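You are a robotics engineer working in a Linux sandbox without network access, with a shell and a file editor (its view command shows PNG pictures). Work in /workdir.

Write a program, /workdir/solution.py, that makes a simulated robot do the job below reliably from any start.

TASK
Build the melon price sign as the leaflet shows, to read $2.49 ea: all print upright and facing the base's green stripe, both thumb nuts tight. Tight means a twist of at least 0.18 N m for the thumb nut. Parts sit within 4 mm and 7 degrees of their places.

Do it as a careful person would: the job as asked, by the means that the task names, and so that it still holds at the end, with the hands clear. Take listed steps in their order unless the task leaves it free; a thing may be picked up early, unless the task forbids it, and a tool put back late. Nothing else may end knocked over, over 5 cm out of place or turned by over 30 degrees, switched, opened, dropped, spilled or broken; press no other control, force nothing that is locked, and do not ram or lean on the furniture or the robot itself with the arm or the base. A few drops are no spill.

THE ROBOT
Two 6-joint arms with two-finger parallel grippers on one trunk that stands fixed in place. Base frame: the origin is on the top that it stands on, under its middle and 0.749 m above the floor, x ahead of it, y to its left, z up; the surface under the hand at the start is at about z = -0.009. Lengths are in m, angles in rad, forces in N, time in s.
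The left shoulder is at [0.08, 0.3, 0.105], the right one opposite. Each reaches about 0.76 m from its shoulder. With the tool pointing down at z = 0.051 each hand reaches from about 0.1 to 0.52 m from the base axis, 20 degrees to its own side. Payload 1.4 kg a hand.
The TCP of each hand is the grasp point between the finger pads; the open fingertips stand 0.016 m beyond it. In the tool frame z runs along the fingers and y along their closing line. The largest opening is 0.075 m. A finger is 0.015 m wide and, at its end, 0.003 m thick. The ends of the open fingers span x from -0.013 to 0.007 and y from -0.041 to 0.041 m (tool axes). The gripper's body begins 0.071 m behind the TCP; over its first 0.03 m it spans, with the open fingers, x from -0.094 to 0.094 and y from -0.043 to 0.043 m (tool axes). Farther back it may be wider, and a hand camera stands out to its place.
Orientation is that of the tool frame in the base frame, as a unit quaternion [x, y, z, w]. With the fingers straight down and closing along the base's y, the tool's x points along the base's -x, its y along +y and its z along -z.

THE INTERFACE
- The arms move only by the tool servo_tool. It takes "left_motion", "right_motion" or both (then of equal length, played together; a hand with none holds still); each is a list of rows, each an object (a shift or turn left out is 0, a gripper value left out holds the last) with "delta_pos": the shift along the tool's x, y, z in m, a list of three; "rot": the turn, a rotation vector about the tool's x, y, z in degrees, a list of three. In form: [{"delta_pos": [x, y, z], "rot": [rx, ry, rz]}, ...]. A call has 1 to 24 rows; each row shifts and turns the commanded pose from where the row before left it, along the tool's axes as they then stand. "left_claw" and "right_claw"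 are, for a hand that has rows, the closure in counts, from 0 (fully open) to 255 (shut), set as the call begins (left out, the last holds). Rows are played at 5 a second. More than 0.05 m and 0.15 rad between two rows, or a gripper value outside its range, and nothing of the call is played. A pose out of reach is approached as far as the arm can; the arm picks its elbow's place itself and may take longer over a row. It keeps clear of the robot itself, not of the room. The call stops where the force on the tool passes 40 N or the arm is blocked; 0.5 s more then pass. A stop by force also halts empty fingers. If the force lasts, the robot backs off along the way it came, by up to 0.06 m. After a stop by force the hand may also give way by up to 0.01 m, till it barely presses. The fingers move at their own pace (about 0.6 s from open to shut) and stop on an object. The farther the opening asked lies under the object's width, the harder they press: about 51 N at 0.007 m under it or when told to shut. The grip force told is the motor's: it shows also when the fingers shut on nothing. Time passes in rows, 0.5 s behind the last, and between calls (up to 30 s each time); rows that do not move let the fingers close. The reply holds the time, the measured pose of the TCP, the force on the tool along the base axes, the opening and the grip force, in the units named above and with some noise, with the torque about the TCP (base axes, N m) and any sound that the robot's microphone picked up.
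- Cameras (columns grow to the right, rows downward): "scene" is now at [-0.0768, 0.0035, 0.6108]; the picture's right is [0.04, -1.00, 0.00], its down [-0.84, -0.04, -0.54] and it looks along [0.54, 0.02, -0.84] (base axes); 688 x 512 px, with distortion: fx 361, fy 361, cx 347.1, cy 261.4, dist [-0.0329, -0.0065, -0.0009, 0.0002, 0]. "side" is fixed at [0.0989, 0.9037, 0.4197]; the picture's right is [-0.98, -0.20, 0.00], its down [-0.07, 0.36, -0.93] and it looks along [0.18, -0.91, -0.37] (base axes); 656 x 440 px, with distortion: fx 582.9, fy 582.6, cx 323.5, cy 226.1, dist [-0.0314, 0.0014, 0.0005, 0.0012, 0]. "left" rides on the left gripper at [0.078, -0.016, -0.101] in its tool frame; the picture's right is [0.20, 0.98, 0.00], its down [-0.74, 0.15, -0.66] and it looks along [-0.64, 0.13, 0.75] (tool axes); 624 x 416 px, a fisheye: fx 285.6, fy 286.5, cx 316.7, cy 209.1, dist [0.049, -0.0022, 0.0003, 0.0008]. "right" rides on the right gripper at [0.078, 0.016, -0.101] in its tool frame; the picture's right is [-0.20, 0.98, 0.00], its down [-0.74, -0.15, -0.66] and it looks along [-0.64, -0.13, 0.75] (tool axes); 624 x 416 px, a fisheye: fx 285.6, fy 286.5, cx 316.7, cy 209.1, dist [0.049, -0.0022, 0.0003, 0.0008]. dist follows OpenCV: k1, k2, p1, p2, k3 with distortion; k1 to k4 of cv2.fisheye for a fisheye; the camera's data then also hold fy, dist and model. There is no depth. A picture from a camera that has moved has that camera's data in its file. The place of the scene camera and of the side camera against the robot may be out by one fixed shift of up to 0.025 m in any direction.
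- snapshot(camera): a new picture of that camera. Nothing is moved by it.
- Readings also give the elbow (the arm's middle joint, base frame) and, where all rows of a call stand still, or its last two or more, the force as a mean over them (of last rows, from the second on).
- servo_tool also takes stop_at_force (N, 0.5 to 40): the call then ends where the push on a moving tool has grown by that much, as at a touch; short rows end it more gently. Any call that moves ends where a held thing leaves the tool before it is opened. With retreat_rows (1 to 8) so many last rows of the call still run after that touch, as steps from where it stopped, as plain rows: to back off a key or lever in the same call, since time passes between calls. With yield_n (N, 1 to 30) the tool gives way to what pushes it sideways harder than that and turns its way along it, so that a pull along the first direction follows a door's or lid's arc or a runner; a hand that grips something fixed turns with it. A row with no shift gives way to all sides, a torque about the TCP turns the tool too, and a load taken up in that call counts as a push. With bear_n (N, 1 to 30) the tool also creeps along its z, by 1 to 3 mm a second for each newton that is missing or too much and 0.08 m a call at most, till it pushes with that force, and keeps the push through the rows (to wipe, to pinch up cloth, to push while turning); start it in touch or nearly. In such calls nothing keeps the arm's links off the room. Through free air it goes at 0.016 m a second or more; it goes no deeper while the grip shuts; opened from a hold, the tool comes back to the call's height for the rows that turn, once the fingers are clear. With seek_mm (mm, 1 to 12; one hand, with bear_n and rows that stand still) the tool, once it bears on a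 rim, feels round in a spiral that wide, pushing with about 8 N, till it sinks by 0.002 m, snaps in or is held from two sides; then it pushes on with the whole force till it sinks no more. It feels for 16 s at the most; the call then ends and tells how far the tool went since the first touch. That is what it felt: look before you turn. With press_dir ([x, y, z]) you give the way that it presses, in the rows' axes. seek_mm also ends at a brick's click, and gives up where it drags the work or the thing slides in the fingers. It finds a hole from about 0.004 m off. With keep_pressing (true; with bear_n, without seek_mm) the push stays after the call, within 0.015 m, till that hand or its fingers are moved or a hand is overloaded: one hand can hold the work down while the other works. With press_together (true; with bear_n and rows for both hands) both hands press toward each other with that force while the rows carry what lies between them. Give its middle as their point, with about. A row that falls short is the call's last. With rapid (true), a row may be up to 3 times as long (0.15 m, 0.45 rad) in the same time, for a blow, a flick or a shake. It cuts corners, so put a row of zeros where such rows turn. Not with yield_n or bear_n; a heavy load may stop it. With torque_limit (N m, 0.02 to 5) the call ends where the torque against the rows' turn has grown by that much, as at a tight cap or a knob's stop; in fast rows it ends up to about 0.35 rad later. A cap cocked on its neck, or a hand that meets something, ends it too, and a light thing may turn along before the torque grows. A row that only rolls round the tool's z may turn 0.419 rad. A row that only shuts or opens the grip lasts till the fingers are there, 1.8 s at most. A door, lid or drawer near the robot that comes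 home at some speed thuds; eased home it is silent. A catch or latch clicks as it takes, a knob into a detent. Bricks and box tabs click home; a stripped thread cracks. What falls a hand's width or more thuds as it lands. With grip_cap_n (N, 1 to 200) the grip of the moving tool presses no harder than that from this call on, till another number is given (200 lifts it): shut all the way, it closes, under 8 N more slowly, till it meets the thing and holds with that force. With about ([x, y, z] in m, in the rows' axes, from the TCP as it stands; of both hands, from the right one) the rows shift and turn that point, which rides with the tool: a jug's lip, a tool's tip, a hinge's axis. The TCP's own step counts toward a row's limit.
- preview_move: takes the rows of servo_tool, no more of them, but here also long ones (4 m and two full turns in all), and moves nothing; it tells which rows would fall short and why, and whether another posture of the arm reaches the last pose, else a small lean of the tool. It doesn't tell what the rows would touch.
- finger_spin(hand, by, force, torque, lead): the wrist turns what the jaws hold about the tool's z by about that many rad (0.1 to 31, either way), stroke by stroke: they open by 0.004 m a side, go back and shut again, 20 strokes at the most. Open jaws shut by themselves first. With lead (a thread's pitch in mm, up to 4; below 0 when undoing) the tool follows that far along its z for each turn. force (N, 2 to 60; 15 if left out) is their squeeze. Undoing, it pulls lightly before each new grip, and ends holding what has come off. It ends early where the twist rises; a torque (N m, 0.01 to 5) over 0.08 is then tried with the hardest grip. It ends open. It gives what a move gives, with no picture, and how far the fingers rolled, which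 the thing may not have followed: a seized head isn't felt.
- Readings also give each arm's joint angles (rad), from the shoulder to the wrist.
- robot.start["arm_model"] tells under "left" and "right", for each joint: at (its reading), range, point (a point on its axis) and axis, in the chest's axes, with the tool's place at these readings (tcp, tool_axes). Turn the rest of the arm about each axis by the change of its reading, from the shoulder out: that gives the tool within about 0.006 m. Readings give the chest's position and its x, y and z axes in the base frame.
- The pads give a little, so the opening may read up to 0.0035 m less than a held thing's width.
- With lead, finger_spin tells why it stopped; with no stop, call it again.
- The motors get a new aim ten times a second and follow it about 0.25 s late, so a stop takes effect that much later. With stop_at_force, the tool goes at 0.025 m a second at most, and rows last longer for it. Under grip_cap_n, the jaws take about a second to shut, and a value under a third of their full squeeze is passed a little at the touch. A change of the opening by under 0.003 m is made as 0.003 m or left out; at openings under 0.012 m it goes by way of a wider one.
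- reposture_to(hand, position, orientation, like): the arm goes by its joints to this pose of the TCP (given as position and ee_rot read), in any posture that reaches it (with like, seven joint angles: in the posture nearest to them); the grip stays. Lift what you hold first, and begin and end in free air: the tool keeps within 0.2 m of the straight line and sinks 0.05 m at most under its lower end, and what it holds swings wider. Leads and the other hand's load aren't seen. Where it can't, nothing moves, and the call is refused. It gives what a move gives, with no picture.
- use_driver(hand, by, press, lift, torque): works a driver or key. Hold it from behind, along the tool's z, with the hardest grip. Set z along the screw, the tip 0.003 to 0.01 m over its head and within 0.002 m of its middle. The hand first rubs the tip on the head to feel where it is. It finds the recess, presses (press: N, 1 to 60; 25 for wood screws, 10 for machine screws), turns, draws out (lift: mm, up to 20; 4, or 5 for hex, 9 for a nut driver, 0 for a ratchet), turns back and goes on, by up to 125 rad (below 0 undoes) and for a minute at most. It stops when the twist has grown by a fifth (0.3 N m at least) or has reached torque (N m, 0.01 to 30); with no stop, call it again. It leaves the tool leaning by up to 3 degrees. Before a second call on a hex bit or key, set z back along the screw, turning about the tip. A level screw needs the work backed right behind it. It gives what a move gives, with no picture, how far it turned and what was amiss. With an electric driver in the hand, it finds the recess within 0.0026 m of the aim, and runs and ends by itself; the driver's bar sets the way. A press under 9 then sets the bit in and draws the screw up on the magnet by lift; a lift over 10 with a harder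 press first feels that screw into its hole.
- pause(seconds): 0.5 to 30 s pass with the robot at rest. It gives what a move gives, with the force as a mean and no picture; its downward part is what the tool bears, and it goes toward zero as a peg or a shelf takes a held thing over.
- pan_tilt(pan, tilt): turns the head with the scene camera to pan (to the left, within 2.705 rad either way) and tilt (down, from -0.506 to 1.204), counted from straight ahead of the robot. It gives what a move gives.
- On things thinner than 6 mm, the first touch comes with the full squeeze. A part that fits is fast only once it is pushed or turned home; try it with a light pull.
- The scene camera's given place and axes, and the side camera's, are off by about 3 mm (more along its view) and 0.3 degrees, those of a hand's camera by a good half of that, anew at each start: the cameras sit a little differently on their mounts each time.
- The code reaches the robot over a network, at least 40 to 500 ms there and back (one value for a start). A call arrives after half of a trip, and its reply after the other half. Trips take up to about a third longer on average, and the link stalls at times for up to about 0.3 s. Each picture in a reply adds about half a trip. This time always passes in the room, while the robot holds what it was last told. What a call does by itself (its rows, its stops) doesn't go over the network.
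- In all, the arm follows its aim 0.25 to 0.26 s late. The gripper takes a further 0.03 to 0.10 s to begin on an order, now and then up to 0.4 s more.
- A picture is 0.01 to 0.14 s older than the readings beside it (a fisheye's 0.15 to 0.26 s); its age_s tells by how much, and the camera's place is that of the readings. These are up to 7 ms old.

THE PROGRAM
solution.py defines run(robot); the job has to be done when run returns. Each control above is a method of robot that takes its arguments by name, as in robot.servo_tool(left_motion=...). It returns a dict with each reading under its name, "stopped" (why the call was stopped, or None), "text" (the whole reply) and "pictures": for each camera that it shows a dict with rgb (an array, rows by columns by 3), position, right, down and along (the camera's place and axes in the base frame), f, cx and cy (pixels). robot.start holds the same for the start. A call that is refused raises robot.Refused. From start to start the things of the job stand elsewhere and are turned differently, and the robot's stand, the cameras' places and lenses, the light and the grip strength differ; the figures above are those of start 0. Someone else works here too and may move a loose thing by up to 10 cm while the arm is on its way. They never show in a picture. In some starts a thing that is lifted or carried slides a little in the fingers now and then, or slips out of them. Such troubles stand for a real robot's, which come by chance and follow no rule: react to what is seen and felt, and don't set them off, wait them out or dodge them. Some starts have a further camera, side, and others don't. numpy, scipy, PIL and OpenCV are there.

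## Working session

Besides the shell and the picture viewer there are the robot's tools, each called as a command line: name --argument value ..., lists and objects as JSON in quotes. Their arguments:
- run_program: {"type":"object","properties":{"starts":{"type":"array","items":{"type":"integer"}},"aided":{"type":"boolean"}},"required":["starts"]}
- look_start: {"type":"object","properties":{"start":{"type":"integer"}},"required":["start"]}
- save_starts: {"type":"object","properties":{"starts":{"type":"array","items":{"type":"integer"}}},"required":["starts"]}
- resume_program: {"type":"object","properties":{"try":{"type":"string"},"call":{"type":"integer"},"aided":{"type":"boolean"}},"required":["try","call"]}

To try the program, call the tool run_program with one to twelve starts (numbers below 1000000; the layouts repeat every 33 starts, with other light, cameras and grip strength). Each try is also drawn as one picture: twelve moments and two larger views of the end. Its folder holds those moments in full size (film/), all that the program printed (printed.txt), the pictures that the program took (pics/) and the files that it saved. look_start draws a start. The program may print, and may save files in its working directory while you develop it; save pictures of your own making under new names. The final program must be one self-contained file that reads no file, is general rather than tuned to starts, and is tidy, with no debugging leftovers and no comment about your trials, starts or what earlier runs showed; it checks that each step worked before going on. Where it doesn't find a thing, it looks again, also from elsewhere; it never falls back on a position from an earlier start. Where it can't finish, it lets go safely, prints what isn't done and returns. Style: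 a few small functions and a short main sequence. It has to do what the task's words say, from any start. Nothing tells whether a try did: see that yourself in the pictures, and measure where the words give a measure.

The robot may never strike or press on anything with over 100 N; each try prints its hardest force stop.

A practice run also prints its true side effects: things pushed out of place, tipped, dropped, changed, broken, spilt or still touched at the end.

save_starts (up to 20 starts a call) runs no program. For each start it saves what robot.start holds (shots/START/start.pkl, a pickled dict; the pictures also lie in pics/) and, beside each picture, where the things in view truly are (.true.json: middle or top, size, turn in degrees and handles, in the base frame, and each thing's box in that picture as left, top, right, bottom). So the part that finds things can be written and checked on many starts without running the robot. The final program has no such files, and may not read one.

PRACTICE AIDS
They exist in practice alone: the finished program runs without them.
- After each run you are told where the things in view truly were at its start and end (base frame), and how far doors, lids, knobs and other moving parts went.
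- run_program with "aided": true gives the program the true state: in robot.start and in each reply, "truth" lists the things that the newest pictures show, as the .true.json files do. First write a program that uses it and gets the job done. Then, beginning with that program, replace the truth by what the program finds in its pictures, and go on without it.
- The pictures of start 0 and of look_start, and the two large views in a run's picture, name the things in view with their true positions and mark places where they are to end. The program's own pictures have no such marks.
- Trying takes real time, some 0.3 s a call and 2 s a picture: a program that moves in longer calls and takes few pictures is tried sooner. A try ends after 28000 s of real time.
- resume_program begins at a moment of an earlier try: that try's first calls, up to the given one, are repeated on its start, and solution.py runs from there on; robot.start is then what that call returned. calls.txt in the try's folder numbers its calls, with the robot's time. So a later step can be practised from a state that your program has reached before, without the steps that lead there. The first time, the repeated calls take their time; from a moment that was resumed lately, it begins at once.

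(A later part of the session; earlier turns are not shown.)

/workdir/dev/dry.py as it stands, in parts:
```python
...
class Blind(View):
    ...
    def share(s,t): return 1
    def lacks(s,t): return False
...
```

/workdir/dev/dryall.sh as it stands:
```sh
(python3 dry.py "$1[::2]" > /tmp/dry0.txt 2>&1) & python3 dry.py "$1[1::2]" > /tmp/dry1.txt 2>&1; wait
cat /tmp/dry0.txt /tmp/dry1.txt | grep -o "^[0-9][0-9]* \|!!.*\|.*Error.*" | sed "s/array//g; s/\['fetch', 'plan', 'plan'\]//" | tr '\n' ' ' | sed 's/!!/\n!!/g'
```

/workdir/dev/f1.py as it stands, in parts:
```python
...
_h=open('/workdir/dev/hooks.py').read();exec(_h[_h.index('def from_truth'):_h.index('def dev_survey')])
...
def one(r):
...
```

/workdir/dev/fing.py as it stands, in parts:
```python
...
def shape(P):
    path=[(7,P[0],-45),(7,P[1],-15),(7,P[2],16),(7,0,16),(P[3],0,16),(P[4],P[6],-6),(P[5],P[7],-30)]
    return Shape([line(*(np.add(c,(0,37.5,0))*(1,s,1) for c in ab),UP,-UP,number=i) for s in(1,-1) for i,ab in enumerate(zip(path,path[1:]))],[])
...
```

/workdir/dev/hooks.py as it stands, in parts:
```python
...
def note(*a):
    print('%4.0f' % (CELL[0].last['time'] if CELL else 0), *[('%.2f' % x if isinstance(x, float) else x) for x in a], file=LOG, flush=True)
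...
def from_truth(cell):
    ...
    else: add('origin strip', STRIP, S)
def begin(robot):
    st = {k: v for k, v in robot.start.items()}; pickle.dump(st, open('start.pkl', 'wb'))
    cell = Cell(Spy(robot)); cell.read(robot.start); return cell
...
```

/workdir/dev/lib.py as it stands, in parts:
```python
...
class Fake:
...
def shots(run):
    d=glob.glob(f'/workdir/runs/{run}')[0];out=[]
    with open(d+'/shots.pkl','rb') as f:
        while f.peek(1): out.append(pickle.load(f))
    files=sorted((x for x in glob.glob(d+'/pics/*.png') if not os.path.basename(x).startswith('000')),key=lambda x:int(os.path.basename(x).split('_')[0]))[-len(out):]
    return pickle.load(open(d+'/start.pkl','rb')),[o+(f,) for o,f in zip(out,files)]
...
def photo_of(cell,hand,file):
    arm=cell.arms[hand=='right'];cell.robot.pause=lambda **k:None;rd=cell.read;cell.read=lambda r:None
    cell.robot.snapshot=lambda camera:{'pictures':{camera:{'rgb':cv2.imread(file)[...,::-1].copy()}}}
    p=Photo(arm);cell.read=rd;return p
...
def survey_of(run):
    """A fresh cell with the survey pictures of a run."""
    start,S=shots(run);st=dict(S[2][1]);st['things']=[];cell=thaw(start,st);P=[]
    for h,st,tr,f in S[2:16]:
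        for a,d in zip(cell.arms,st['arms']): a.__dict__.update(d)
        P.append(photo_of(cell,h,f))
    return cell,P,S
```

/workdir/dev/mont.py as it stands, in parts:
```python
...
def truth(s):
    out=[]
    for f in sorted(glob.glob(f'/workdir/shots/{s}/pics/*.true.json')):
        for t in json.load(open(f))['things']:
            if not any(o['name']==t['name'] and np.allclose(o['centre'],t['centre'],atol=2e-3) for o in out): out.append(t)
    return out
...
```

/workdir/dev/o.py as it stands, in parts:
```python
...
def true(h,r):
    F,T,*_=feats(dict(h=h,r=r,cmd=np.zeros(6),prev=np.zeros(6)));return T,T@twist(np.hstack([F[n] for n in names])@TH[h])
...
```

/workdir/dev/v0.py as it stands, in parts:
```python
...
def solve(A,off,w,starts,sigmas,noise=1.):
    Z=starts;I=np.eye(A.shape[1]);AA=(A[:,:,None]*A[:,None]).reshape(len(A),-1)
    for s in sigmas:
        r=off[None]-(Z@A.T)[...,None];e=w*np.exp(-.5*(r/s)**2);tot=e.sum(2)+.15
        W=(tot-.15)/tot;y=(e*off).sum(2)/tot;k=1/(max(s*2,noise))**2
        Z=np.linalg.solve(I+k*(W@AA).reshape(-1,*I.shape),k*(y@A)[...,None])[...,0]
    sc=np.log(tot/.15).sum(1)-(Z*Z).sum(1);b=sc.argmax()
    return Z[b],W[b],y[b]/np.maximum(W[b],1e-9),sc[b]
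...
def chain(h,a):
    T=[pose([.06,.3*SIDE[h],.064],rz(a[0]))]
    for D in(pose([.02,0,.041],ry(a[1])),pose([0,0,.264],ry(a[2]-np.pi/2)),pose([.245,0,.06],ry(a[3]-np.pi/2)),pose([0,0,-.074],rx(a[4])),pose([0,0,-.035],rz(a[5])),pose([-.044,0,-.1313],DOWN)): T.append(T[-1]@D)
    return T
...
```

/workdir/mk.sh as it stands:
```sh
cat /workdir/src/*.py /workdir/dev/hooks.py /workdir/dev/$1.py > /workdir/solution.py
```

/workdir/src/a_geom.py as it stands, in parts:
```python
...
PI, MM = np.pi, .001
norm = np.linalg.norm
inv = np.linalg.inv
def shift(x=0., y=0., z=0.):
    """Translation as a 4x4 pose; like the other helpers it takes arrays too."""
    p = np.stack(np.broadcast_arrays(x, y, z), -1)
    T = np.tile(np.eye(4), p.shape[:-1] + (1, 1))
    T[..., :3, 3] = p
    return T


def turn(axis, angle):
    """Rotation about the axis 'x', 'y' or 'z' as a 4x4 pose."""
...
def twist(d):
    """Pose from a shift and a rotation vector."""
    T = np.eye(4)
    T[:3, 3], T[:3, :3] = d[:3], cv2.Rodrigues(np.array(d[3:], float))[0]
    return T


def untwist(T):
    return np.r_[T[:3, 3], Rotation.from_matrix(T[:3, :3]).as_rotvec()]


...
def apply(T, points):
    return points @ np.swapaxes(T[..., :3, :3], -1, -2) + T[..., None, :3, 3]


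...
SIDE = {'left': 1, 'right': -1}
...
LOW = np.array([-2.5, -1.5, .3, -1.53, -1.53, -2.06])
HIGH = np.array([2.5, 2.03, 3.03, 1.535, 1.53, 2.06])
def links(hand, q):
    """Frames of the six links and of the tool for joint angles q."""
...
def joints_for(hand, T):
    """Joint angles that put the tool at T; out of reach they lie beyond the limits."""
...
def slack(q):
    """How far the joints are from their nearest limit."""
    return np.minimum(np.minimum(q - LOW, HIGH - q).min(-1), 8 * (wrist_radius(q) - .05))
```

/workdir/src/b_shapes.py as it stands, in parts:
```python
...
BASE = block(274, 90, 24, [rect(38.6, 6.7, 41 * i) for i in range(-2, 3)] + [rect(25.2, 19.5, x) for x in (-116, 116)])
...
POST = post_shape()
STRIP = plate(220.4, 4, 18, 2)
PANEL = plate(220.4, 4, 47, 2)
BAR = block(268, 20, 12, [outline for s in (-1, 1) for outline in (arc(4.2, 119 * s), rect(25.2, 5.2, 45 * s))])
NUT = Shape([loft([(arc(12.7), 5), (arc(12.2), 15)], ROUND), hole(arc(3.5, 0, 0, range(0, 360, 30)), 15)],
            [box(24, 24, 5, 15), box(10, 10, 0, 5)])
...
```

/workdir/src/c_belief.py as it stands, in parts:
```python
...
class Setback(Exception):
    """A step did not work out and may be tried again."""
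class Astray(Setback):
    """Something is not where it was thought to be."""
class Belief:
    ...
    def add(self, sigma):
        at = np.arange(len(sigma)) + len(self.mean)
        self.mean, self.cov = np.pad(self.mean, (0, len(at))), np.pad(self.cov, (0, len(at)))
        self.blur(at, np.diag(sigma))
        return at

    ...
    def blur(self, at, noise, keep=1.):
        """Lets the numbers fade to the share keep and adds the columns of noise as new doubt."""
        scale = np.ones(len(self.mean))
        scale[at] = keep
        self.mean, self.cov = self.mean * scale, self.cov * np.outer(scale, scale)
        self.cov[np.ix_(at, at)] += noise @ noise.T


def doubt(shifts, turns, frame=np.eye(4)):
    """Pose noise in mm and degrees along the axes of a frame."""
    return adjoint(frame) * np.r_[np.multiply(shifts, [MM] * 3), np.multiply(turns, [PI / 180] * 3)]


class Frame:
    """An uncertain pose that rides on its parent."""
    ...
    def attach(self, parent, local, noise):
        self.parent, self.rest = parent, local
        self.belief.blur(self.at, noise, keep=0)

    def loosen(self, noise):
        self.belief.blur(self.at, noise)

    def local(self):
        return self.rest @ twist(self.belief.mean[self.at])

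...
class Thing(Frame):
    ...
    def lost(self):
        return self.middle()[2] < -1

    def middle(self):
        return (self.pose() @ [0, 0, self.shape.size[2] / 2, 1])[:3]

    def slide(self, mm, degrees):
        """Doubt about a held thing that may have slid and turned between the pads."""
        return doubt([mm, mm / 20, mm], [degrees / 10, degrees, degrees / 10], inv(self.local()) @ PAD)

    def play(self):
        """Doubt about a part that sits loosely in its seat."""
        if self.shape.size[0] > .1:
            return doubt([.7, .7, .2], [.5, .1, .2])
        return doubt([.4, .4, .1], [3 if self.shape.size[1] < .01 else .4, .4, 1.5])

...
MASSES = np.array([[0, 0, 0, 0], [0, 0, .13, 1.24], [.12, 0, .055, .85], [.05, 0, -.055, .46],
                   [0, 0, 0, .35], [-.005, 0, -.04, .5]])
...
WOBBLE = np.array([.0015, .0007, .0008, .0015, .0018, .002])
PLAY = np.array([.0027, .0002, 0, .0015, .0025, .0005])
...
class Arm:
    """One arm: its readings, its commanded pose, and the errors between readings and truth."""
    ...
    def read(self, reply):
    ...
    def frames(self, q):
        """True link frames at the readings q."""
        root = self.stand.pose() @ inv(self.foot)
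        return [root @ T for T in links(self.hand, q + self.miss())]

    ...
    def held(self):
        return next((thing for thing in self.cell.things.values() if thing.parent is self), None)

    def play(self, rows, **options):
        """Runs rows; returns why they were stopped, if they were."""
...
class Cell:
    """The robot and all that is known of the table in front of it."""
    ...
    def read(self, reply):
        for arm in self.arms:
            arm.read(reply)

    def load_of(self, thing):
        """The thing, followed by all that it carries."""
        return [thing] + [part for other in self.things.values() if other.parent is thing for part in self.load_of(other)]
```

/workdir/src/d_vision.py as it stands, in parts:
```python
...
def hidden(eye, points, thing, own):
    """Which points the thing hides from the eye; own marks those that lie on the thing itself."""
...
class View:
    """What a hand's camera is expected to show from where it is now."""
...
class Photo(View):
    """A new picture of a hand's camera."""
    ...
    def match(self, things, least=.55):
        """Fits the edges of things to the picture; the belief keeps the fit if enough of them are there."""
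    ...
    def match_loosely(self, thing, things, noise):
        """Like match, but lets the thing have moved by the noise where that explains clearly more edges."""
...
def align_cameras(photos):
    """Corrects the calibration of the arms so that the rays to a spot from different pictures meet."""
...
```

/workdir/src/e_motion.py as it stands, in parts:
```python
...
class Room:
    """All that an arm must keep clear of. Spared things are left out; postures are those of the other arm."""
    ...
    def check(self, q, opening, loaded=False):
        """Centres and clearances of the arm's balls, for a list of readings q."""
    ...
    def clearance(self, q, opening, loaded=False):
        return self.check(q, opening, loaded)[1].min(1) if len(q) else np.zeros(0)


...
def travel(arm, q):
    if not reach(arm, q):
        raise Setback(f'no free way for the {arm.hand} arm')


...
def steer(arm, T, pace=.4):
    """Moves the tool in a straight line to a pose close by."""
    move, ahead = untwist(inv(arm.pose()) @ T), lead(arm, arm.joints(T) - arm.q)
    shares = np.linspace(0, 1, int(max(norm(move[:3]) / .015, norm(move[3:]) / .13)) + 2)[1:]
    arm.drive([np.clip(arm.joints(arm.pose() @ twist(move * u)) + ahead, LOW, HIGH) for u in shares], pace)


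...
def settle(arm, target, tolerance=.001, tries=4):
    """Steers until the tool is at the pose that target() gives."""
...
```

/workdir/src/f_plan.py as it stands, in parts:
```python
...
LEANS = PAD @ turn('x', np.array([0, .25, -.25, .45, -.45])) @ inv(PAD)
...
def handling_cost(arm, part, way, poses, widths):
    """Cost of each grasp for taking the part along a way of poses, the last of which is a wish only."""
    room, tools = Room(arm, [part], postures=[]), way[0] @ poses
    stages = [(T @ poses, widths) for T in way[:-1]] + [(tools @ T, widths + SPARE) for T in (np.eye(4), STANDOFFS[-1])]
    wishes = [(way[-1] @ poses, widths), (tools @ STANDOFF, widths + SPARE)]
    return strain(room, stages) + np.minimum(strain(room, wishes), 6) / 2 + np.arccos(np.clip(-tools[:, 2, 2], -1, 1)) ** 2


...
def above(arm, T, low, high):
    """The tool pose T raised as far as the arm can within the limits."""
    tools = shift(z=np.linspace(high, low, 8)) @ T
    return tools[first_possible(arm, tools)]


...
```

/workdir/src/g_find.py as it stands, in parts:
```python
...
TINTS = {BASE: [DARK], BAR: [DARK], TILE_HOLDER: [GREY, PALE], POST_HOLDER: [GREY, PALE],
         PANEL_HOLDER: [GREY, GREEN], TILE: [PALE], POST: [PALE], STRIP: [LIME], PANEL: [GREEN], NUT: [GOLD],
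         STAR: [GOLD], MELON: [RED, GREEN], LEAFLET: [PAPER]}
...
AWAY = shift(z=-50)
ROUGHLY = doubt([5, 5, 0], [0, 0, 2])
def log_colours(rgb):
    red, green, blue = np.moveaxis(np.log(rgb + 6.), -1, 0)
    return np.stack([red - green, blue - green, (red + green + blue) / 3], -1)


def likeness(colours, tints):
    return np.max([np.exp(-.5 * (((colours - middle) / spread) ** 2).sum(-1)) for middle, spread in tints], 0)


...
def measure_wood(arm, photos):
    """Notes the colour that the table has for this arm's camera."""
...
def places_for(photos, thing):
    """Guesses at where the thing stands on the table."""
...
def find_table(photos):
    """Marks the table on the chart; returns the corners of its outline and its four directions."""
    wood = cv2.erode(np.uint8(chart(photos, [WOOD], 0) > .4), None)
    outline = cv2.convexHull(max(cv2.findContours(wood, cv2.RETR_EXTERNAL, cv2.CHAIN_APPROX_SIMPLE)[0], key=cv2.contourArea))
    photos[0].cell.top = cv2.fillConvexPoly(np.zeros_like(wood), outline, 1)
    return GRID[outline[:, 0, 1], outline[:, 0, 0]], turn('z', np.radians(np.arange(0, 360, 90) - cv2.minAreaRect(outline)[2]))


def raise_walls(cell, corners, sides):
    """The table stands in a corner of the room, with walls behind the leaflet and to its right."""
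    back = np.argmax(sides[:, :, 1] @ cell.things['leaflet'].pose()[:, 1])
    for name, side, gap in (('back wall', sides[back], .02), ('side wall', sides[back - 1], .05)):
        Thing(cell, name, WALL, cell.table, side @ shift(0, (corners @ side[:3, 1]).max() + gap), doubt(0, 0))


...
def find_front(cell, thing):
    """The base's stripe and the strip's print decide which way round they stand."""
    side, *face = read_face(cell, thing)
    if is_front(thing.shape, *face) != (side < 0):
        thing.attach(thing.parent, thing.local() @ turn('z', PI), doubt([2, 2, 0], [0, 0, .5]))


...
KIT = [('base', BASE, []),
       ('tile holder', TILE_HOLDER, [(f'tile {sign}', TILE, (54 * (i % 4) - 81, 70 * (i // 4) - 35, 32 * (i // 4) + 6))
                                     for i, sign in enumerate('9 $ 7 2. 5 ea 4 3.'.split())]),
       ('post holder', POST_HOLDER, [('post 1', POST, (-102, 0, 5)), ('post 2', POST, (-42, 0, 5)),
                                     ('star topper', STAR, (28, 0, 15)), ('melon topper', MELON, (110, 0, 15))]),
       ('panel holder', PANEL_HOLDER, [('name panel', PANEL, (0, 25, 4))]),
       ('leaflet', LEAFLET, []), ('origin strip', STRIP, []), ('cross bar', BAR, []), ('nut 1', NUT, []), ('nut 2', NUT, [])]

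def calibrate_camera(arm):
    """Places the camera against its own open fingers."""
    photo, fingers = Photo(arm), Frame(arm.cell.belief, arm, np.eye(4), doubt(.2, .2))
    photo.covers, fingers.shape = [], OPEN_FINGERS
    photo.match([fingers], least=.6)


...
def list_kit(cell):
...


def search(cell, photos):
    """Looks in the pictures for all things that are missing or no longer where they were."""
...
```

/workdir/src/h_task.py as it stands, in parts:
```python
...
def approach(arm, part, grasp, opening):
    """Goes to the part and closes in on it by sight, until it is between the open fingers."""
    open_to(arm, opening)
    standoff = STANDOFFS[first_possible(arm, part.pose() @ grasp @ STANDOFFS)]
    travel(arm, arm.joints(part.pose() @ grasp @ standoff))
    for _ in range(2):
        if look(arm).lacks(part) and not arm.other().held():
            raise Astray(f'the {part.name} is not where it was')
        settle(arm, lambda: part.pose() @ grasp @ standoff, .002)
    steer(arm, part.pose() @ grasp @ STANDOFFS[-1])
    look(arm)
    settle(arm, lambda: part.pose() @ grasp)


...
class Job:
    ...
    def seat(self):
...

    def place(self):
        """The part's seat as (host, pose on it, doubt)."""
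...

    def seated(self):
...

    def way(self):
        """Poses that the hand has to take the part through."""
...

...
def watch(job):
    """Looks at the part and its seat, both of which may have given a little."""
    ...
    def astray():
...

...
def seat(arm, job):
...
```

```bash
cd /workdir && cp -r src /tmp/src_018 && ./ed <<'E'
@@ a sub
def wrist_radius(q):
==
def jacobian(frames, centre):
    """The twist of the tool about a centre per radian of each joint."""
    axes = np.stack([T[..., :3, k] for T, k in zip(frames, AXES)], -2)
    levers = centre[..., None, :] - np.stack([T[..., :3, 3] for T in frames[:6]], -2)
    return np.swapaxes(np.concatenate([np.cross(axes, levers), axes], -1), -1, -2)


def joints_per_shift(hand, q):
    """Joint changes that shift the tool along x, y and z, as far as the arm isn't stretched that way."""
    frames = links(hand, q)
    J = jacobian(frames, frames[-1][..., :3, 3])
    return np.linalg.solve(np.swapaxes(J, -1, -2) @ J + .025 ** 2 * np.eye(6), np.swapaxes(J[..., :3, :], -1, -2))


def wrist_radius(q):
@@ a sub
PAD = shift(z=.009)
==
PAD = shift(z=.009)
AXES = [2, 1, 1, 1, 0, 2]
@@ a span
    """How far the joints are from their nearest limit."""
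==
def beads
==
    """How far the joints are from their nearest limit, and from postures in which the arm can't be steered."""
    return np.min([(q - LOW).min(-1), (HIGH - q).min(-1), q[..., 2] - .5, 8 * (wrist_radius(q) - .05)], 0)
@@ c span
AXES = [2, 1, 1, 1, 0, 2]
==
MASSES
==
@@ c sub
OFFSET = np.array([.005, .008, .009, .035, .03, .04])
==
OFFSET = np.array([.005, .008, .009, .05, .04, .055])
LEVERS = np.array([[0, 0, 0, .24, 0, 0], [0, 0, 0, 0, -.166, .044], [0] * 6])
@@ c sub
SAG = np.array([0, .0007, .001, .008, .006, 0])
==
SAG = np.array([0, .001, .0012, .008, .012, 0])
@@ c span
        self.stand = Frame(belief, None
==
        self.q, self.lash, self.bias
==
        self.stand = Frame(belief, None, self.foot @ turn('y', -.015), doubt(1.5, [.25, .4, .2]))
        self.at = belief.add(np.r_[np.zeros(6), WOBBLE, PLAY / 2, SAG / 2, .005, .005, .003])
        belief.blur(np.r_[self.at[:6], self.at[24:]], np.r_[np.eye(6), LEVERS] * OFFSET)
        belief.mean[self.at[12:24]] = np.r_[PLAY, SAG]
@@ c span
    def miss(self):
==
    def balls(self
==
    def miss(self, q):
        """What the true joint angles have over the readings q."""
        errors = self.cell.belief.mean[self.at]
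        return self.bend @ errors[:24] + joints_per_shift(self.hand, q) @ errors[24:]

    def frames(self, q):
        """True link frames at the readings q."""
        root = self.stand.pose() @ inv(self.foot)
        return [root @ T for T in links(self.hand, q + self.miss(q))]

    def joints(self, T):
        """Readings at which the tool truly is at T; out of reach the elbow's is that of a straight arm."""
        q = true = joints_for(self.hand, self.foot @ inv(self.stand.pose()) @ T)
        for _ in range(2 if q.size > 200 else 5):
            q = true - self.miss(q)
        return np.where(true[..., 2:3] > .4, q, true)

    def pose(self):
        return self.frames(self.q)[-1]

    def sway(self):
        J = self.stand.sway()
        J[:, self.at] = jacobian(self.frames(self.q), np.zeros(3)) @ np.c_[self.bend, joints_per_shift(self.hand, self.q)]
        return J
@@ c sub
        if stopped or np.abs(self.q - path[-1]).max() > .15:
==
        lag = untwist(inv(self.aim) @ links(self.hand, self.q)[-1])
        if stopped or norm(lag[:3]) > .03 or norm(lag[3:]) > .2:
@@ e sub
(gaps < np.minimum(margin, (.7 * end_gaps - .001 + growth * away).min(1))).any():
==
(gaps < np.minimum(margin, (end_margins + growth * away).min(1))).any():
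@@ e sub
    end_centres, end_gaps = room.check(np.array([arm.q, goal]), arm.opening, True)
==
    end_centres, end_gaps = room.check(np.array([arm.q, goal]), arm.opening, True)
    end_margins = end_gaps - .3 * np.abs(end_gaps) - .001
@@ e span
        groups = other.balls(other.q, 0)[:1]
==
        self.posts =
==
        groups = other.balls(other.q, 0)[:1]
        for q in [other.q] if postures is None else postures:
            groups += [(centres, radii + .012 * (radii > .03)) for centres, radii in other.balls(q, other.opening)[1:]]
@@ f span
STANDOFFS = np.array([PAD
==
LIFT = .035
==
RETREATS = np.array([[side, 0, -back, *lean, 0] for back in (.025, .045, .07, .1) for side in (0, -.035, .035)
                     for lean in ((0, 0), (0, .2), (0, -.2), (0, .4), (0, -.4), (.25, 0), (-.25, 0))])
WAYS_OUT = np.array([[PAD @ twist(share * retreat) @ inv(PAD) for share in (.2, .5, .75, 1)] for retreat in RETREATS])
STANDOFF = shift(z=-.04)
@@ f sub
for T in (np.eye(4), STANDOFFS[-1])]
==
for T in shift(z=[0, -.012])]
@@ f span
def first_possible(arm, tools):
==
def meeting_places
==
def way_out(arm, tool):
    """Stops, in the frame of a tool pose, on a free straight line to where the hand is well clear of everything."""
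    q = arm.joints(tool @ WAYS_OUT)
    gap = Room(arm).clearance(q.reshape(-1, 6), arm.opening).reshape(len(q), -1)
    worth = np.minimum(gap[:, -1], .025) + 4 * np.minimum(gap.min(1), .006) + np.minimum(slack(q).min(1), .03)
    return WAYS_OUT[np.argmax(worth - np.abs(RETREATS) @ [.1, 0, .04, .02, .005, 0])]


def above(arm, T, low, high):
    """The tool pose T raised as far as the arm can within the limits."""
    tools = shift(z=np.linspace(high, low, 8)) @ T
    q = arm.joints(tools[:-1])
    return tools[np.argmax(np.r_[(slack(q) > .02) & (Room(arm).clearance(q, arm.opening) > .002), True])]
@@ f span
    for job.lean in LEANS[
==
def plan(cell, job):
==
    options = []
    for lean in LEANS[:1 if isinstance(part.parent, Thing) else None]:
        costs = np.array([handling_cost(arm, part, way_up, poses @ lean, widths) for arm in part.cell.arms])
        options.append((np.sort(costs, None)[3] + 10 * abs(lean[1, 2]), lean, costs))
    _, job.lean, costs = min(options, key=first)
    return costs
@@ f sub
np.array([0, .25, -.25, .45, -.45])
==
np.array([0, .2, -.2, .4, -.4, .6, -.6])
@@ f sub
    job.turn, job.chain = job.turns[turns[chain[-1]]], [k for _, k in chain[1:]]
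==
    job.turn, job.chain, job.cost = job.turns[turns[chain[-1]]], [k for _, k in chain[1:]], cost
@@ h span
    standoff = STANDOFFS[first_possible(arm, part.pose()
==
def close_on
==
    near, halfway, _, far = way_out(arm, part.pose() @ grasp)
    travel(arm, arm.joints(part.pose() @ grasp @ far))
    for stop, tolerance in ((far, .002), (halfway, .002), (near, .002), (np.eye(4), .001)):
        if look(arm, part).lacks(part) and not arm.other().held():
            raise Astray(f'the {part.name} is not where it was')
        settle(arm, lambda: part.pose() @ grasp @ stop, tolerance)
@@ h sub
    steer(arm, arm.pose() @ STANDOFFS[first_possible(arm, arm.pose() @ STANDOFFS)])
==
    steer(arm, arm.pose() @ way_out(arm, arm.pose())[-1])
@@ d sub
    def edges(self, things):
==
    def in_sight(self, thing, points):
        """Pixels of points given in the thing's frame, and whether nothing but the thing itself hides them."""
        points = apply(thing.pose(), points)
        pixels, seen = self.pixels(points)
        for other in self.cell.things.values():
            seen &= (other is thing) | ~hidden(self.eye, points.reshape(-1, 3), other, False).reshape(seen.shape)
        return pixels, seen

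    def edges(self, things):
@@ d sub
    def contrasts(self, pixels, normals, kinds, reach):
==
    def colours(self, thing, points):
        """Colours at rows of points of the thing, and whether these are in sight."""
        pixels, seen = self.in_sight(thing, points)
        return log_colours(sample(cv2.GaussianBlur(self.rgb, (3, 3), .7), pixels)) - self.arm.wood, seen

    def contrasts(self, pixels, normals, kinds, reach):
@@ d span
    def match_all(self):
==
def common_spots
==
    def match_ends(self, thing):
        """Slides the strip or the panel along itself onto its green colour; edges tell little about that."""
        (length, depth, height), belief = thing.shape.size, self.cell.belief
        x, shifts, eye = np.arange(-170, 171) * MM, np.arange(-45, 46) * MM, apply(inv(thing.pose()), self.eye)[0]
        colours, seen = self.colours(thing, np.stack(np.broadcast_arrays(x, [[-MM], [0], [MM]], height / 2), -1))
        overhang = np.abs(x - eye[0]) / max(abs(2 * eye[1] / depth), abs(2 * eye[2] / height - 1), 1)
        votes = seen.all(0) * np.where(is_green(colours).any(0), 1, -.7)
        scores = (np.abs(x - shifts[:, None]) < length / 2 + overhang) @ votes - .2 * np.abs(shifts) / MM
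        if scores.max() > max(scores[45] + 2, 15) and self.share(thing) > .55:
            note('   ends', thing.name, shifts[np.argmax(scores)] * 1000, scores.max(), scores[45])
            thing.loosen(doubt([2, 0, 0], 0))
            belief.mean[thing.at[0]] += shifts[np.argmax(scores)]
            self.match([thing])

    def match_all(self):
        roots = [thing for thing in self.cell.things.values() if thing.root() is thing]
        sizes = {thing: len(self.edges(self.cell.load_of(thing))[0]) for thing in roots}
        for thing in sorted(filter(sizes.get, roots), key=sizes.get, reverse=True):
            if thing.parent in self.cell.arms:
                self.match_loosely(thing, [thing], thing.slide(3, 4))
            else:
                thing.loosen(doubt([.2, .2, 0], [0, 0, .03]))
                self.match_loosely(thing, self.cell.load_of(thing), doubt([4, 4, 0], [0, 0, 2]))
            for part in self.cell.load_of(thing):
                if part.shape in (STRIP, PANEL) and thing.shape is not BASE:
                    self.match_ends(part)
                if part.shape in (POST, BAR) and part is not thing and self.expected[part] > 8 and self.share(part) < .7:
                    self.match_loosely(part, [part], 5 * part.play())
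        return self


def look(arm, sought=None):
    """Takes a picture and corrects the belief with all known things that it shows; searches wider for a sought one."""
    photo = Photo(arm).match_all()
    if sought and photo.lacks(sought) and sought.root().parent is arm.cell.table:
        photo.match_loosely(sought.root(), arm.cell.load_of(sought.root()), doubt([12, 12, 0], [0, 0, 3]))
    return photo
@@ g sub
def sample(image, pixels):
==
def is_green(colours):
    return colours @ [1, .4, 0] < -.3


def sample(image, pixels):
@@ g span
def evidence(photos, things):
==
def choose(
==
def evidence(photos, things):
    """Fits the things to the pictures; returns how much of their edges, and of their colours, these show."""
    found, expected = np.zeros((len(things), 2)), np.full((len(things), 2), 3.)
    for photo in photos:
        with photo:
            photo.found, photo.expected = collections.Counter(), collections.Counter()
            photo.match(things)
            if things[0].shape in (STRIP, PANEL):
                photo.match_ends(things[0])
            for k, thing in enumerate(things):
                core = thing.shape.boxes[0]
                colours, seen = photo.colours(thing, core[:3] + np.linspace([-.9, 0, .3], [.9, 0, .3], 12)[None] * core[3:])
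                found[k] += photo.found[thing], (likeness(colours, TINTS[thing.shape])[seen] > .1).sum()
                expected[k] += photo.expected[thing], seen.sum()
    return (found / expected).mean(0) @ [.8, .2]
@@ g span
def face_in(view, thing, side, pitch):
==
def face_views
==
def face_of(shape, side, pitch):
    """A grid of points on the front (-1) or back (1)."""
    width, depth, height = shape.size
    z, x = np.mgrid[height - .002:.002:-pitch, -.45 * width:.45 * width:pitch]
    return np.stack([-side * x, 0 * x + side * depth / 2, z], -1)
@@ g sub
        views.append((detail[k] * face_in(View(arm), thing, side, .006)[1].mean() ** 2, arm, choices[k], side))
==
        seen = View(arm).in_sight(thing, face_of(thing.shape, side, .006))[1]
        views.append((detail[k] * seen.mean() ** 2, arm, choices[k], side))
@@ g span
            photo = look(arm)
            pixels, seen = face_in
==
    raise Setback(f'no view
==
            photo = look(arm, thing)
            note('FACE', thing.name, side, worth, photo.share(thing))
            if photo.lacks(thing):
                raise Astray(f'the {thing.name} is not where it was')
            return side, *photo.colours(thing, face_of(thing.shape, side, MM / 2))
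@@ g span
        note('stripe',
==
    brightness =
==
        note('stripe', is_green(colours)[seen].mean())
        return is_green(colours)[seen].mean() > .1
@@ g sub
[seen], 95) > .08
==
[seen], 95) > .1
@@ hooks.py sub
('q', 'lash', 'bias', 'aim', 'bend', 'opening')}
==
('q', 'lash', 'bias', 'aim', 'bend', 'opening', 'wood') if hasattr(a, k)}
E
grep -n "STANDOFFS\|first_possible\|face_in\|\.jacobian\|\.miss()" src/*.py | grep -v "job.miss"; cat dev/f1.py
```

```text
FAILED end a span def beads
from lib import *
import lib
_h=open('/workdir/dev/hooks.py').read();exec(_h[_h.index('def from_truth'):_h.index('def dev_survey')])
np.set_printoptions(precision=0)
def one(r):
    L=[];lib.note=lambda *a:L.append(' '.join(map(str,a[2:] if a[0]=='choose' else (a[1][:1]+a[1][-4:],a[2]))).replace('.',''))
    cell,P,S=survey_of(r);t=time.time();align_cameras(P);[measure_wood(a,P) for a in cell.arms];find_kit(cell,P)
    c2=Cell(cell.robot);from_truth(c2);E=[]
    for n,x in c2.things.items():
        d=untwist(inv(x.pose())@cell.things[n].pose());a=abs(np.degrees(d[5]));a=min(a,180-a) if x.shape in(BASE,BAR,STRIP) else a
        if x.shape is NUT: d=min((cell.things[k].middle()-x.middle() for k in('nut 1','nut 2')),key=norm);a=0
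        if x.shape in(TILE,POST,STAR,MELON,PANEL): continue
        if norm(d[:3])>.027 or a>3 or getattr(x.parent,'name','')!=getattr(cell.things[n].parent,'name',''): E.append((n,d[:3]*1000,round(a)))
    if os.environ.get('SHOW'):
        ims=[]
        for i in eval(os.environ['SHOW']):
            with P[i]: ims.append(overlay(P[i],1)[::-1,::-1])
        save('g.png',mont(ims,2))
    return '%s %ds %s wall %s ERR %s'%(r,time.time()-t,' '.join(L[8:10] if not os.environ.get('V') else L),np.r_[untwist(cell.things['back wall'].pose())[[0,5]]*[1000,57.3],cell.things['side wall'].pose()[1,3]*1000],E)
from multiprocessing import Pool
runs=[os.path.basename(r) for a in sys.argv[1:] for r in sorted(glob.glob('/workdir/runs/'+a))]
for s in Pool(2).imap(one,runs): print(s,flush=True)
```

```bash
cd /workdir && ./ed <<'E'
@@ a span
    """How far the joints are from their nearest limit."""
==
==
    """How far the joints are from their nearest limit, and from postures in which the arm can't be steered."""
    return np.min([(q - LOW).min(-1), (HIGH - q).min(-1), q[..., 2] - .5, 8 * (wrist_radius(q) - .05)], 0)
@@ g span
    loose = [thing for thing in cell.things.values() if thing.parent is cell.table and thing.shape in TINTS]
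==
def take_stock
==
    for thing in [thing for thing in cell.things.values() if thing.parent is cell.table and thing.shape in TINTS]:
        was, known = thing.local(), not thing.lost()
        stay = [(cell.table, was, ROUGHLY)] * known
        if not choose(photos, thing, stay, .72):
            thing.attach(cell.table, AWAY, doubt(0, 0))
            places = [place for place in places_for(photos, thing) if not known or place[1][:3, 0] @ was[:3, 0] > 0]
            choose(photos, thing, stay + thing.homes + places)
            thing.unread = thing.unread or not known
@@ g sub
    flips = turn('z', [0] if shape in (BAR, STRIP, NUT) else [0, PI]) @ shift(
==
    flips = turn('z', [0, PI]) @ shift(
@@ h sub
        if thing.unread and thing.shape in (BASE, STRIP) and len(cell.load_of(thing)) == 1:
==
        if thing.unread and thing.shape in (BASE, STRIP):
@@ h sub
    if not job.seated():
        seat(fetch(cell, job), job)
==
    if not job.seated():
        choose_twin(cell, job)
        seat(fetch(cell, job), job)
@@ h sub
def fetch(cell, job):
==
def choose_twin(cell, job):
    """Of two like parts that are still to be had, lets the job take the handier one."""
    def cost():
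        try:
            return job.cost if plan(cell, job)[-1] is not cell.table else 100
        except Setback:
            return np.inf

    def swap():
        a.parent, a.rest, a.at, a.homes, b.parent, b.rest, b.at, b.homes = b.parent, b.rest, b.at, b.homes, a.parent, a.rest, a.at, a.homes

    a, b = job.part, cell.things[job.part.name.replace(' 1', ' 2')]
    if a is not b and a.parent not in cell.arms:
        before = cost()
        swap()
        if cost() > before:
            swap()


def fetch(cell, job):
@@ h sub
        watch(job)
        if astray() < .0008:
            break
==
        watch(job)
        if job.miss(end)[2] > .01:
            raise Setback(f'the {job.part.name} is caught on the way to its seat')
        if astray() < .0008:
            break
@@ h sub
    for attempt in range(7):
==
    for attempt in range(10):
@@ lib.py sub
def thaw(start,st):
==
def thaw(start,st):
    n0=len(Cell(Fake(start)).belief.mean)
    if (len(st['mean'])-n0)%6==0 and not st.get('v'):
        ins=[36,75];st=dict(st,mean=np.insert(st['mean'],np.repeat(ins,3),0),cov=np.insert(np.insert(st['cov'],np.repeat(ins,3),0,0),np.repeat(ins,3),0,1),things=[t[:4]+(t[4]+6,) for t in st['things']]);Arm.wood=np.array([.2,-.3,4.8])
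@@ lib.py span
    start,S=shots(run);st=dict(S[2][1])
==
==
    start,S=shots(run);cell=Cell(Fake(start));P=[]
    for k,(h,st,tr,f) in enumerate(S[:16]):
        for a,d in zip(cell.arms,st['arms']): a.__dict__.update(d)
        P.append(photo_of(cell,h,f))
        if k<2: rd=cell.read;cell.read=lambda r:None;calibrate_camera(P.pop().arm);cell.read=rd
    return cell,P,S
@@ hooks.py sub
    return dict(mean=
==
    return dict(v=1, mean=
@@ f1.py sub
_h.index('def dev_survey')
==
_h.index('def begin')
@@ f1.py sub
find_kit(cell,P)
    c2=Cell(cell.robot);from_truth(c2);E=[]
==
o=find_table(P);list_kit(cell);search(cell,P);raise_walls(cell,*o)
    cell.robot.start['truth']=truth(int(r.split('start')[1])%33);c2=Cell(cell.robot);from_truth(c2);E=[(cell.things['base'].middle()-c2.things['base'].middle())[:2]*1000]
@@ f1.py sub
lib.note=lambda *a:L.append(' '.join(map(str,a[2:] if a[0]=='choose' else (a[1][:1]+a[1][-4:],a[2]))).replace('.',''))
==
lib.note=lambda *a:a[0]=='choose' and len(a[2]) and L.append(a[1][:2]+':'+','.join('%d'%x for x in sorted(a[2])[::-1][::2 if a[1][:2] in 'ba or cr nu' else 1][:2]))
@@ f1.py sub
L[8:10] if not os.environ.get('V') else L
==
L
@@ f1.py sub
norm(d[:3])>.027
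==
norm(d[:3])>.012
E
cd dev; time python f1.py "018_*" "017_*" | sed 's/array//g'
```

```text
018_start100 37s ba:94 ti:80,63 po:87,41 pa:93,71 le:90,57 or:96,49 cr:92,52 nu:90,90 nu:90 wall [ 792.  -87. -673.] ERR [([1., 2.])]
018_start102 35s ba:93 ti:83,61 po:86,49 pa:88,74 le:87,84 or:91 cr:89,45 nu:89,87 nu:87 wall [ 810.  -87. -899.] ERR [([1., 1.])]
018_start104 39s ba:86 ti:82,52 po:82,38 pa:80,75 le:89,64 or:92 cr:84,49 nu:87,86 nu:87 wall [ 742.  -94. -642.] ERR [([-1.,  2.])]
018_start106 38s ba:95,34 ti:85,64 po:86,41 pa:90,71 le:91,55 or:94,52 cr:92,39 nu:92,89 nu:89 wall [ 823.  -96. -597.] ERR [([ 1., -1.])]
018_start108 36s ba:94 ti:85,63 po:89,52 pa:92,58 le:88,78 or:71,44 cr:89,52 nu:93 nu:90 wall [ 780.  -90. -910.] ERR [([-5., -2.])]
018_start114 39s ba:94 ti:88,68 po:88,39 pa:93,58 le:86,57 or:96,44 cr:92,52 nu:90,77 nu:77 wall [ 769.  -83. -779.] ERR [([-7., -0.])]
017_start10 34s ba:93 ti:83,47 po:85,38 pa:92,62 le:87,63 or:92,44 cr:92 nu:91,88 nu:89 wall [ 799.  -89. -775.] ERR [([-0.,  1.])]
017_start2 37s ba:94 ti:85,64 po:84,43 pa:86,55 le:90,54 or:94,37 cr:88,50 nu:93,93 nu:93 wall [ 810.  -85. -916.] ERR [([-4., -0.])]
017_start20 37s ba:94,47 ti:84,47 po:87,40 pa:89,62 le:91,71 or:94,44 cr:92,45 nu:90,83 nu:83 wall [ 789.  -96. -698.] ERR [([-2.,  2.])]
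017_start4 37s ba:94 ti:84,63 po:87,43 pa:87,59 le:89,84 or:91,90 cr:92,53 nu:90,87 nu:87 wall [ 765.  -84. -899.] ERR [([-5., -2.])]
017_start8 34s ba:93,45 ti:81,62 po:85,37 pa:88,62 le:89,81 or:91 cr:94,51 nu:91,90 nu:90 wall [ 770.  -92. -840.] ERR [([-2., -1.])]
real	3m41.780s
user	6m35.566s
sys	0m10.343s
```

```bash
cd /workdir && ./ed <<'E'
@@ g span
        was, known = thing.local(), not thing.lost()
==
def take_stock
==
        stay = [(cell.table, thing.local(), ROUGHLY)] * (not thing.lost())
        thing.attach(cell.table, AWAY @ thing.local(), doubt(0, 0))
        places = places_for(photos, thing)
        if thing.shape is BASE:
            places = [place for place in places if place[1][:, 0] @ thing.local()[:, 0] > 0]
        choose(photos, thing, stay + thing.homes + places)
        thing.unread |= thing.shape is STRIP
@@ c sub
cell, name, shape, [], False
==
cell, name, shape, [], shape is BASE
@@ h sub
        if thing.unread and thing.shape in (BASE, STRIP):
            find_front(cell, thing)
        thing.unread = False
==
        if thing.unread:
            find_front(cell, thing)
@@ g sub
        thing.attach(thing.parent, thing.local() @ turn('z', PI), doubt([2, 2, 0], [0, 0, .5]))
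==
        thing.attach(thing.parent, thing.local() @ turn('z', PI), doubt([2, 2, 0], [0, 0, .5]))
    thing.unread = False
@@ g sub
    flips = turn('z', [0, PI]) @ shift(
==
    flips = turn('z', [0] if shape in (BAR, STRIP, NUT) else [0, PI]) @ shift(
@@ g sub
    for aside in (0, .3, -.2):
==
    for aside in cell.random.permutation([.1, .3, -.2]):
@@ g sub
np.linspace([-.9, 0, .3], [.9, 0, .3], 12)
==
np.linspace([-.9, 0, .7], [.9, 0, .7], 12)
E
cd dev; cat > /tmp/x.py <<'E'
import sys;sys.path.insert(0,'/workdir/dev')
from lib import *
import lib
src=open('/workdir/src/g_find.py').read();exec(src[src.index('def evidence'):src.index('def choose')].replace('    return (found','    if len(things)==2: print((found/expected).ravel(),expected.ravel())\n    return (found'),lib.__dict__)
cell,P,S=survey_of('018_start104');align_cameras(P);[measure_wood(a,P) for a in cell.arms];find_table(P);lib.KIT[4:5]=[];lib.KIT[5:]=[];list_kit(cell);search(cell,P)
print([a.wood for a in cell.arms])
for name in('name panel','origin strip'):
  t=cell.things[name]
  for p in P[7:12]:
    with p:
        c,s=p.colours(t,t.shape.boxes[0,:3]+np.linspace([-.9,0,.7],[.9,0,.7],12)[None]*t.shape.boxes[0,3:])
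        if s.any(): print(name,p.arm.hand,np.median(c[s],0))
E
python /tmp/x.py
```

```text
[0.8  0.93 0.76 0.39] [119.39  55.    95.46  56.  ]
[0.86 0.93 0.74 0.92] [110.64  55.    86.82  51.  ]
[array([ 0.21, -0.32,  4.66], dtype=float32), array([ 0.21, -0.3 ,  4.56], dtype=float32)]
name panel right [-0.38  0.04 -0.55]
name panel right [-0.34  0.04 -0.27]
name panel right [-0.62 -0.21 -1.14]
origin strip right [-0.33 -0.3  -0.04]
origin strip right [-0.32 -0.26 -0.08]
origin strip right [-0.33 -0.29  0.06]
```

```bash
cd /workdir/dev; cat > e1.py <<'E'
from lib import *
import lib
def one(run):
    start,S=shots(run);L=[]
    for n,(h,st,tr,f) in enumerate(S,1):
        if not st['things']: continue
        held=[t for t in st['things'] if t[1] in('STRIP','PANEL') and t[2] in SIDE]
        if not held and n%6 or (run=='018_start108' and n>186): continue
        lib.note=lambda *a:'ends' in a[0] and L.append('%d%s%s:%s%+d(%d/%d)'%(n,h[0],'H'*len(held),a[1][0],*a[2:]))
        photo_of(thaw(start,st),h,f).match_all()
    return run+' '+' '.join(L[:14])+' n=%d'%len(L)
from multiprocessing import Pool
for s in Pool(2).imap(one,[os.path.basename(r) for a in sys.argv[1:] for r in sorted(glob.glob('/workdir/runs/'+a))]): print(s,flush=True)
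E
python e1.py "018_*10[0468]"; ../ed <<'E'
@@ dry.py sub
cell.read(cell.robot.start);from_truth(cell);
==
cell.read(cell.robot.start);cell.belief.mean+=cell.belief.root()@np.random.default_rng(n+int(os.environ.get('SEED',0))).normal(size=len(cell.belief.mean));from_truth(cell);
E
```

```text
018_start100 144l:o-11(17/11) 180r:n+45(85/62) 181rH:n+45(48/25) 184lH:n-5(24/16) 188lH:n-6(23/14) 196lH:n-7(35/25) 198lH:n-5(25/18) 200lH:n-6(44/35) 202lH:n-7(30/20) 208lH:n-6(42/33) 210lH:n-6(40/31) 212lH:n-5(25/18) 214lH:n-8(35/23) 216lH:n-6(18/9) n=18
018_start104 48l:n-4(29/26) 54l:n-4(19/15) 66r:n+8(42/39) 72r:n+8(42/39) 78r:n+7(43/41) 132r:n-5(156/153) 190rH:n-8(117/112) 209lH:n+6(39/36) 213lH:n+5(47/44) 231lH:n+6(47/44) 258lH:n+13(159/156) 262lH:n+16(142/139) 266lH:n+17(150/146) n=13
018_start106 257lH:n+39(30/24) 261lH:n+39(38/24) 263lH:n+39(55/41) n=3
018_start108 126l:o+33(214/169) 174r:o-18(186/171) 175rH:o-17(74/60) 176rH:o-18(73/58) 177rH:o-17(73/59) 178lH:o-12(73/64) 179rH:o-17(73/59) 180lH:o-34(138/108) 181rH:o-18(71/55) 182lH:o-34(148/120) 183rH:o-17(68/54) 184lH:o-40(143/108) 185rH:o-18(60/49) 186lH:o-39(153/116) n=14
```

```bash
cd /workdir && ./ed <<'E'
@@ d span
            for part in self.cell.load_of(thing):
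                if part.shape in (STRIP
==
        return self
==
            for part in self.cell.load_of(thing)[1:]:
                if part.shape in (POST, BAR) and self.expected[part] > 8 and self.share(part) < .7:
                    self.match_loosely(part, [part], 5 * part.play())
@@ d sub
doubt([12, 12, 0], [0, 0, 3]))
==
doubt([12, 12, 0], [0, 0, 3]))
    if sought and sought.shape is STRIP:
        photo.match_ends(sought)
@@ d sub
Slides the strip or the panel along itself onto its green colour
==
Slides the strip along itself onto its lime colour
@@ d sub
np.where(is_green(colours).any(0), 1, -.7)
==
np.clip(limeness(colours).max(0) / .12 - 1.8, -1, 1)
@@ g span
def is_green(colours):
==
def sample
==
def limeness(colours):
    return np.minimum(colours @ [-1, -.4, 0], colours @ [.7, -2, 0])
@@ g all
is_green(colours)[seen]
==
(limeness(colours[seen]) > .3)
@@ g sub
things[0].shape in (STRIP, PANEL)
==
things[0].shape is STRIP
@@ h sub
        steer(arm, T, pace=.15)
    look(arm)
==
        steer(arm, T, pace=.15)
    look(arm, part)
@@ e1.py sub
photo_of(thaw(start,st),h,f).match_all()
==
p=photo_of(thaw(start,st),h,f);t=p.cell.things['origin strip'];t.root().shape is BASE or p.match_all().match_ends(t)
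E
cd dev; python e1.py "018_*10[0468]"; (sh dryall.sh "list(range(33))" > /tmp/dryall.txt 2>&1 &) ; cd ..; sh mk.sh m3; W=130 ./lg 018_start104 "PLAN melon" 400 " pic \|moved" | grep -B14 -m1 SETBACK; ./lg 018_start106 "STROKES" 900 " pic \| \.\. \|GRIP\|moved" | awk 'NR<4||(NR>17&&NR<30)'
```

```text
018_start100 144l:o-33(15/5) n=1
018_start104  n=0
018_start106 162r:o-2(249/247) 167rH:o-3(60/58) n=2
018_start108 126l:o+30(217/165) 174r:o-18(186/171) 175rH:o-17(74/60) 176rH:o-18(73/58) 177rH:o-17(73/59) 178lH:o-12(73/64) 179rH:o-17(73/59) 180lH:o-32(138/100) 181rH:o-18(71/55) 182lH:o-33(147/110) 183rH:o-17(68/54) 184lH:o-38(143/98) 185rH:o-18(60/49) 186lH:o-38(153/108) n=14
2229 .. [1.3 0.3 2.8] [1.3 0.2 2.8] [0.1, 1.6, 0.2]
2235 .. [0. 0. 2.8] [ 0. -0. 2.9] [-1.2, 1.8, 0.2]
2235 down 0.85
2239 .. [ 0.1 -0.2 2.8] [ 0.1 -0.2 2.8] [0.5, -1.3, 0.9]
2239 down -1.15
2243 .. [ 0.4 0.2 -0.1] [ 0.4 0.2 -0.1] [0.3, -0.6, 1.2]
2243 down -3.15
2248 .. [-0.3 0.1 -0.2] [-0.3 0.2 -0.3] [-0.3, -2.9, 2.5]
2248 down -5.15
2252 .. [-0.8 0. -0.1] [-0.8 0. -0.3] [-0.3, -2.0, 4.3]
2252 down -7.15
2256 .. [-1.2 -0.1 0. ] [-1.2 -0. -0.4] [-0.1, -2.0, 5.0]
2256 down -9.15
2260 .. [-1.7 -0.1 -0.1] [-1.7 -0.2 -0.6] [-0.7, -0.8, 7.9]
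2260 SETBACK the melon topper does not go in
1568 STROKES left 96.26 40.00
1599 STROKE 159.65 0.09 [-8.3, 2.8, -5.9]
1615 STROKE 159.70 0.06 [-7.6, 1.6, -0.8]
1824 twists [ 0. 12. 30. 40. 57.]
1824 STROKE 156.53 0.57 [-2.1, -0.5, -0.8]
1829 PLAN nut 2 call 1223 [('left', [0.0, 0.013], -20)] 2.12
1866 PLAN nut 2 call 1248 [('left', [0.002, 0.01], -19)] 1.82
1888 STEP (0,)
1912 down 1.00
1918 down -1.00
1924 down -3.00
1930 down -5.00
1938 push -9.18 [ 0.1 1.3 -5.4]
1939 push -13.18 [ 0.3 0.8 -6.1]
1953 SITS [-0.1 -0.5 -7.3] [-0.1 -0.5 -7.3]
```

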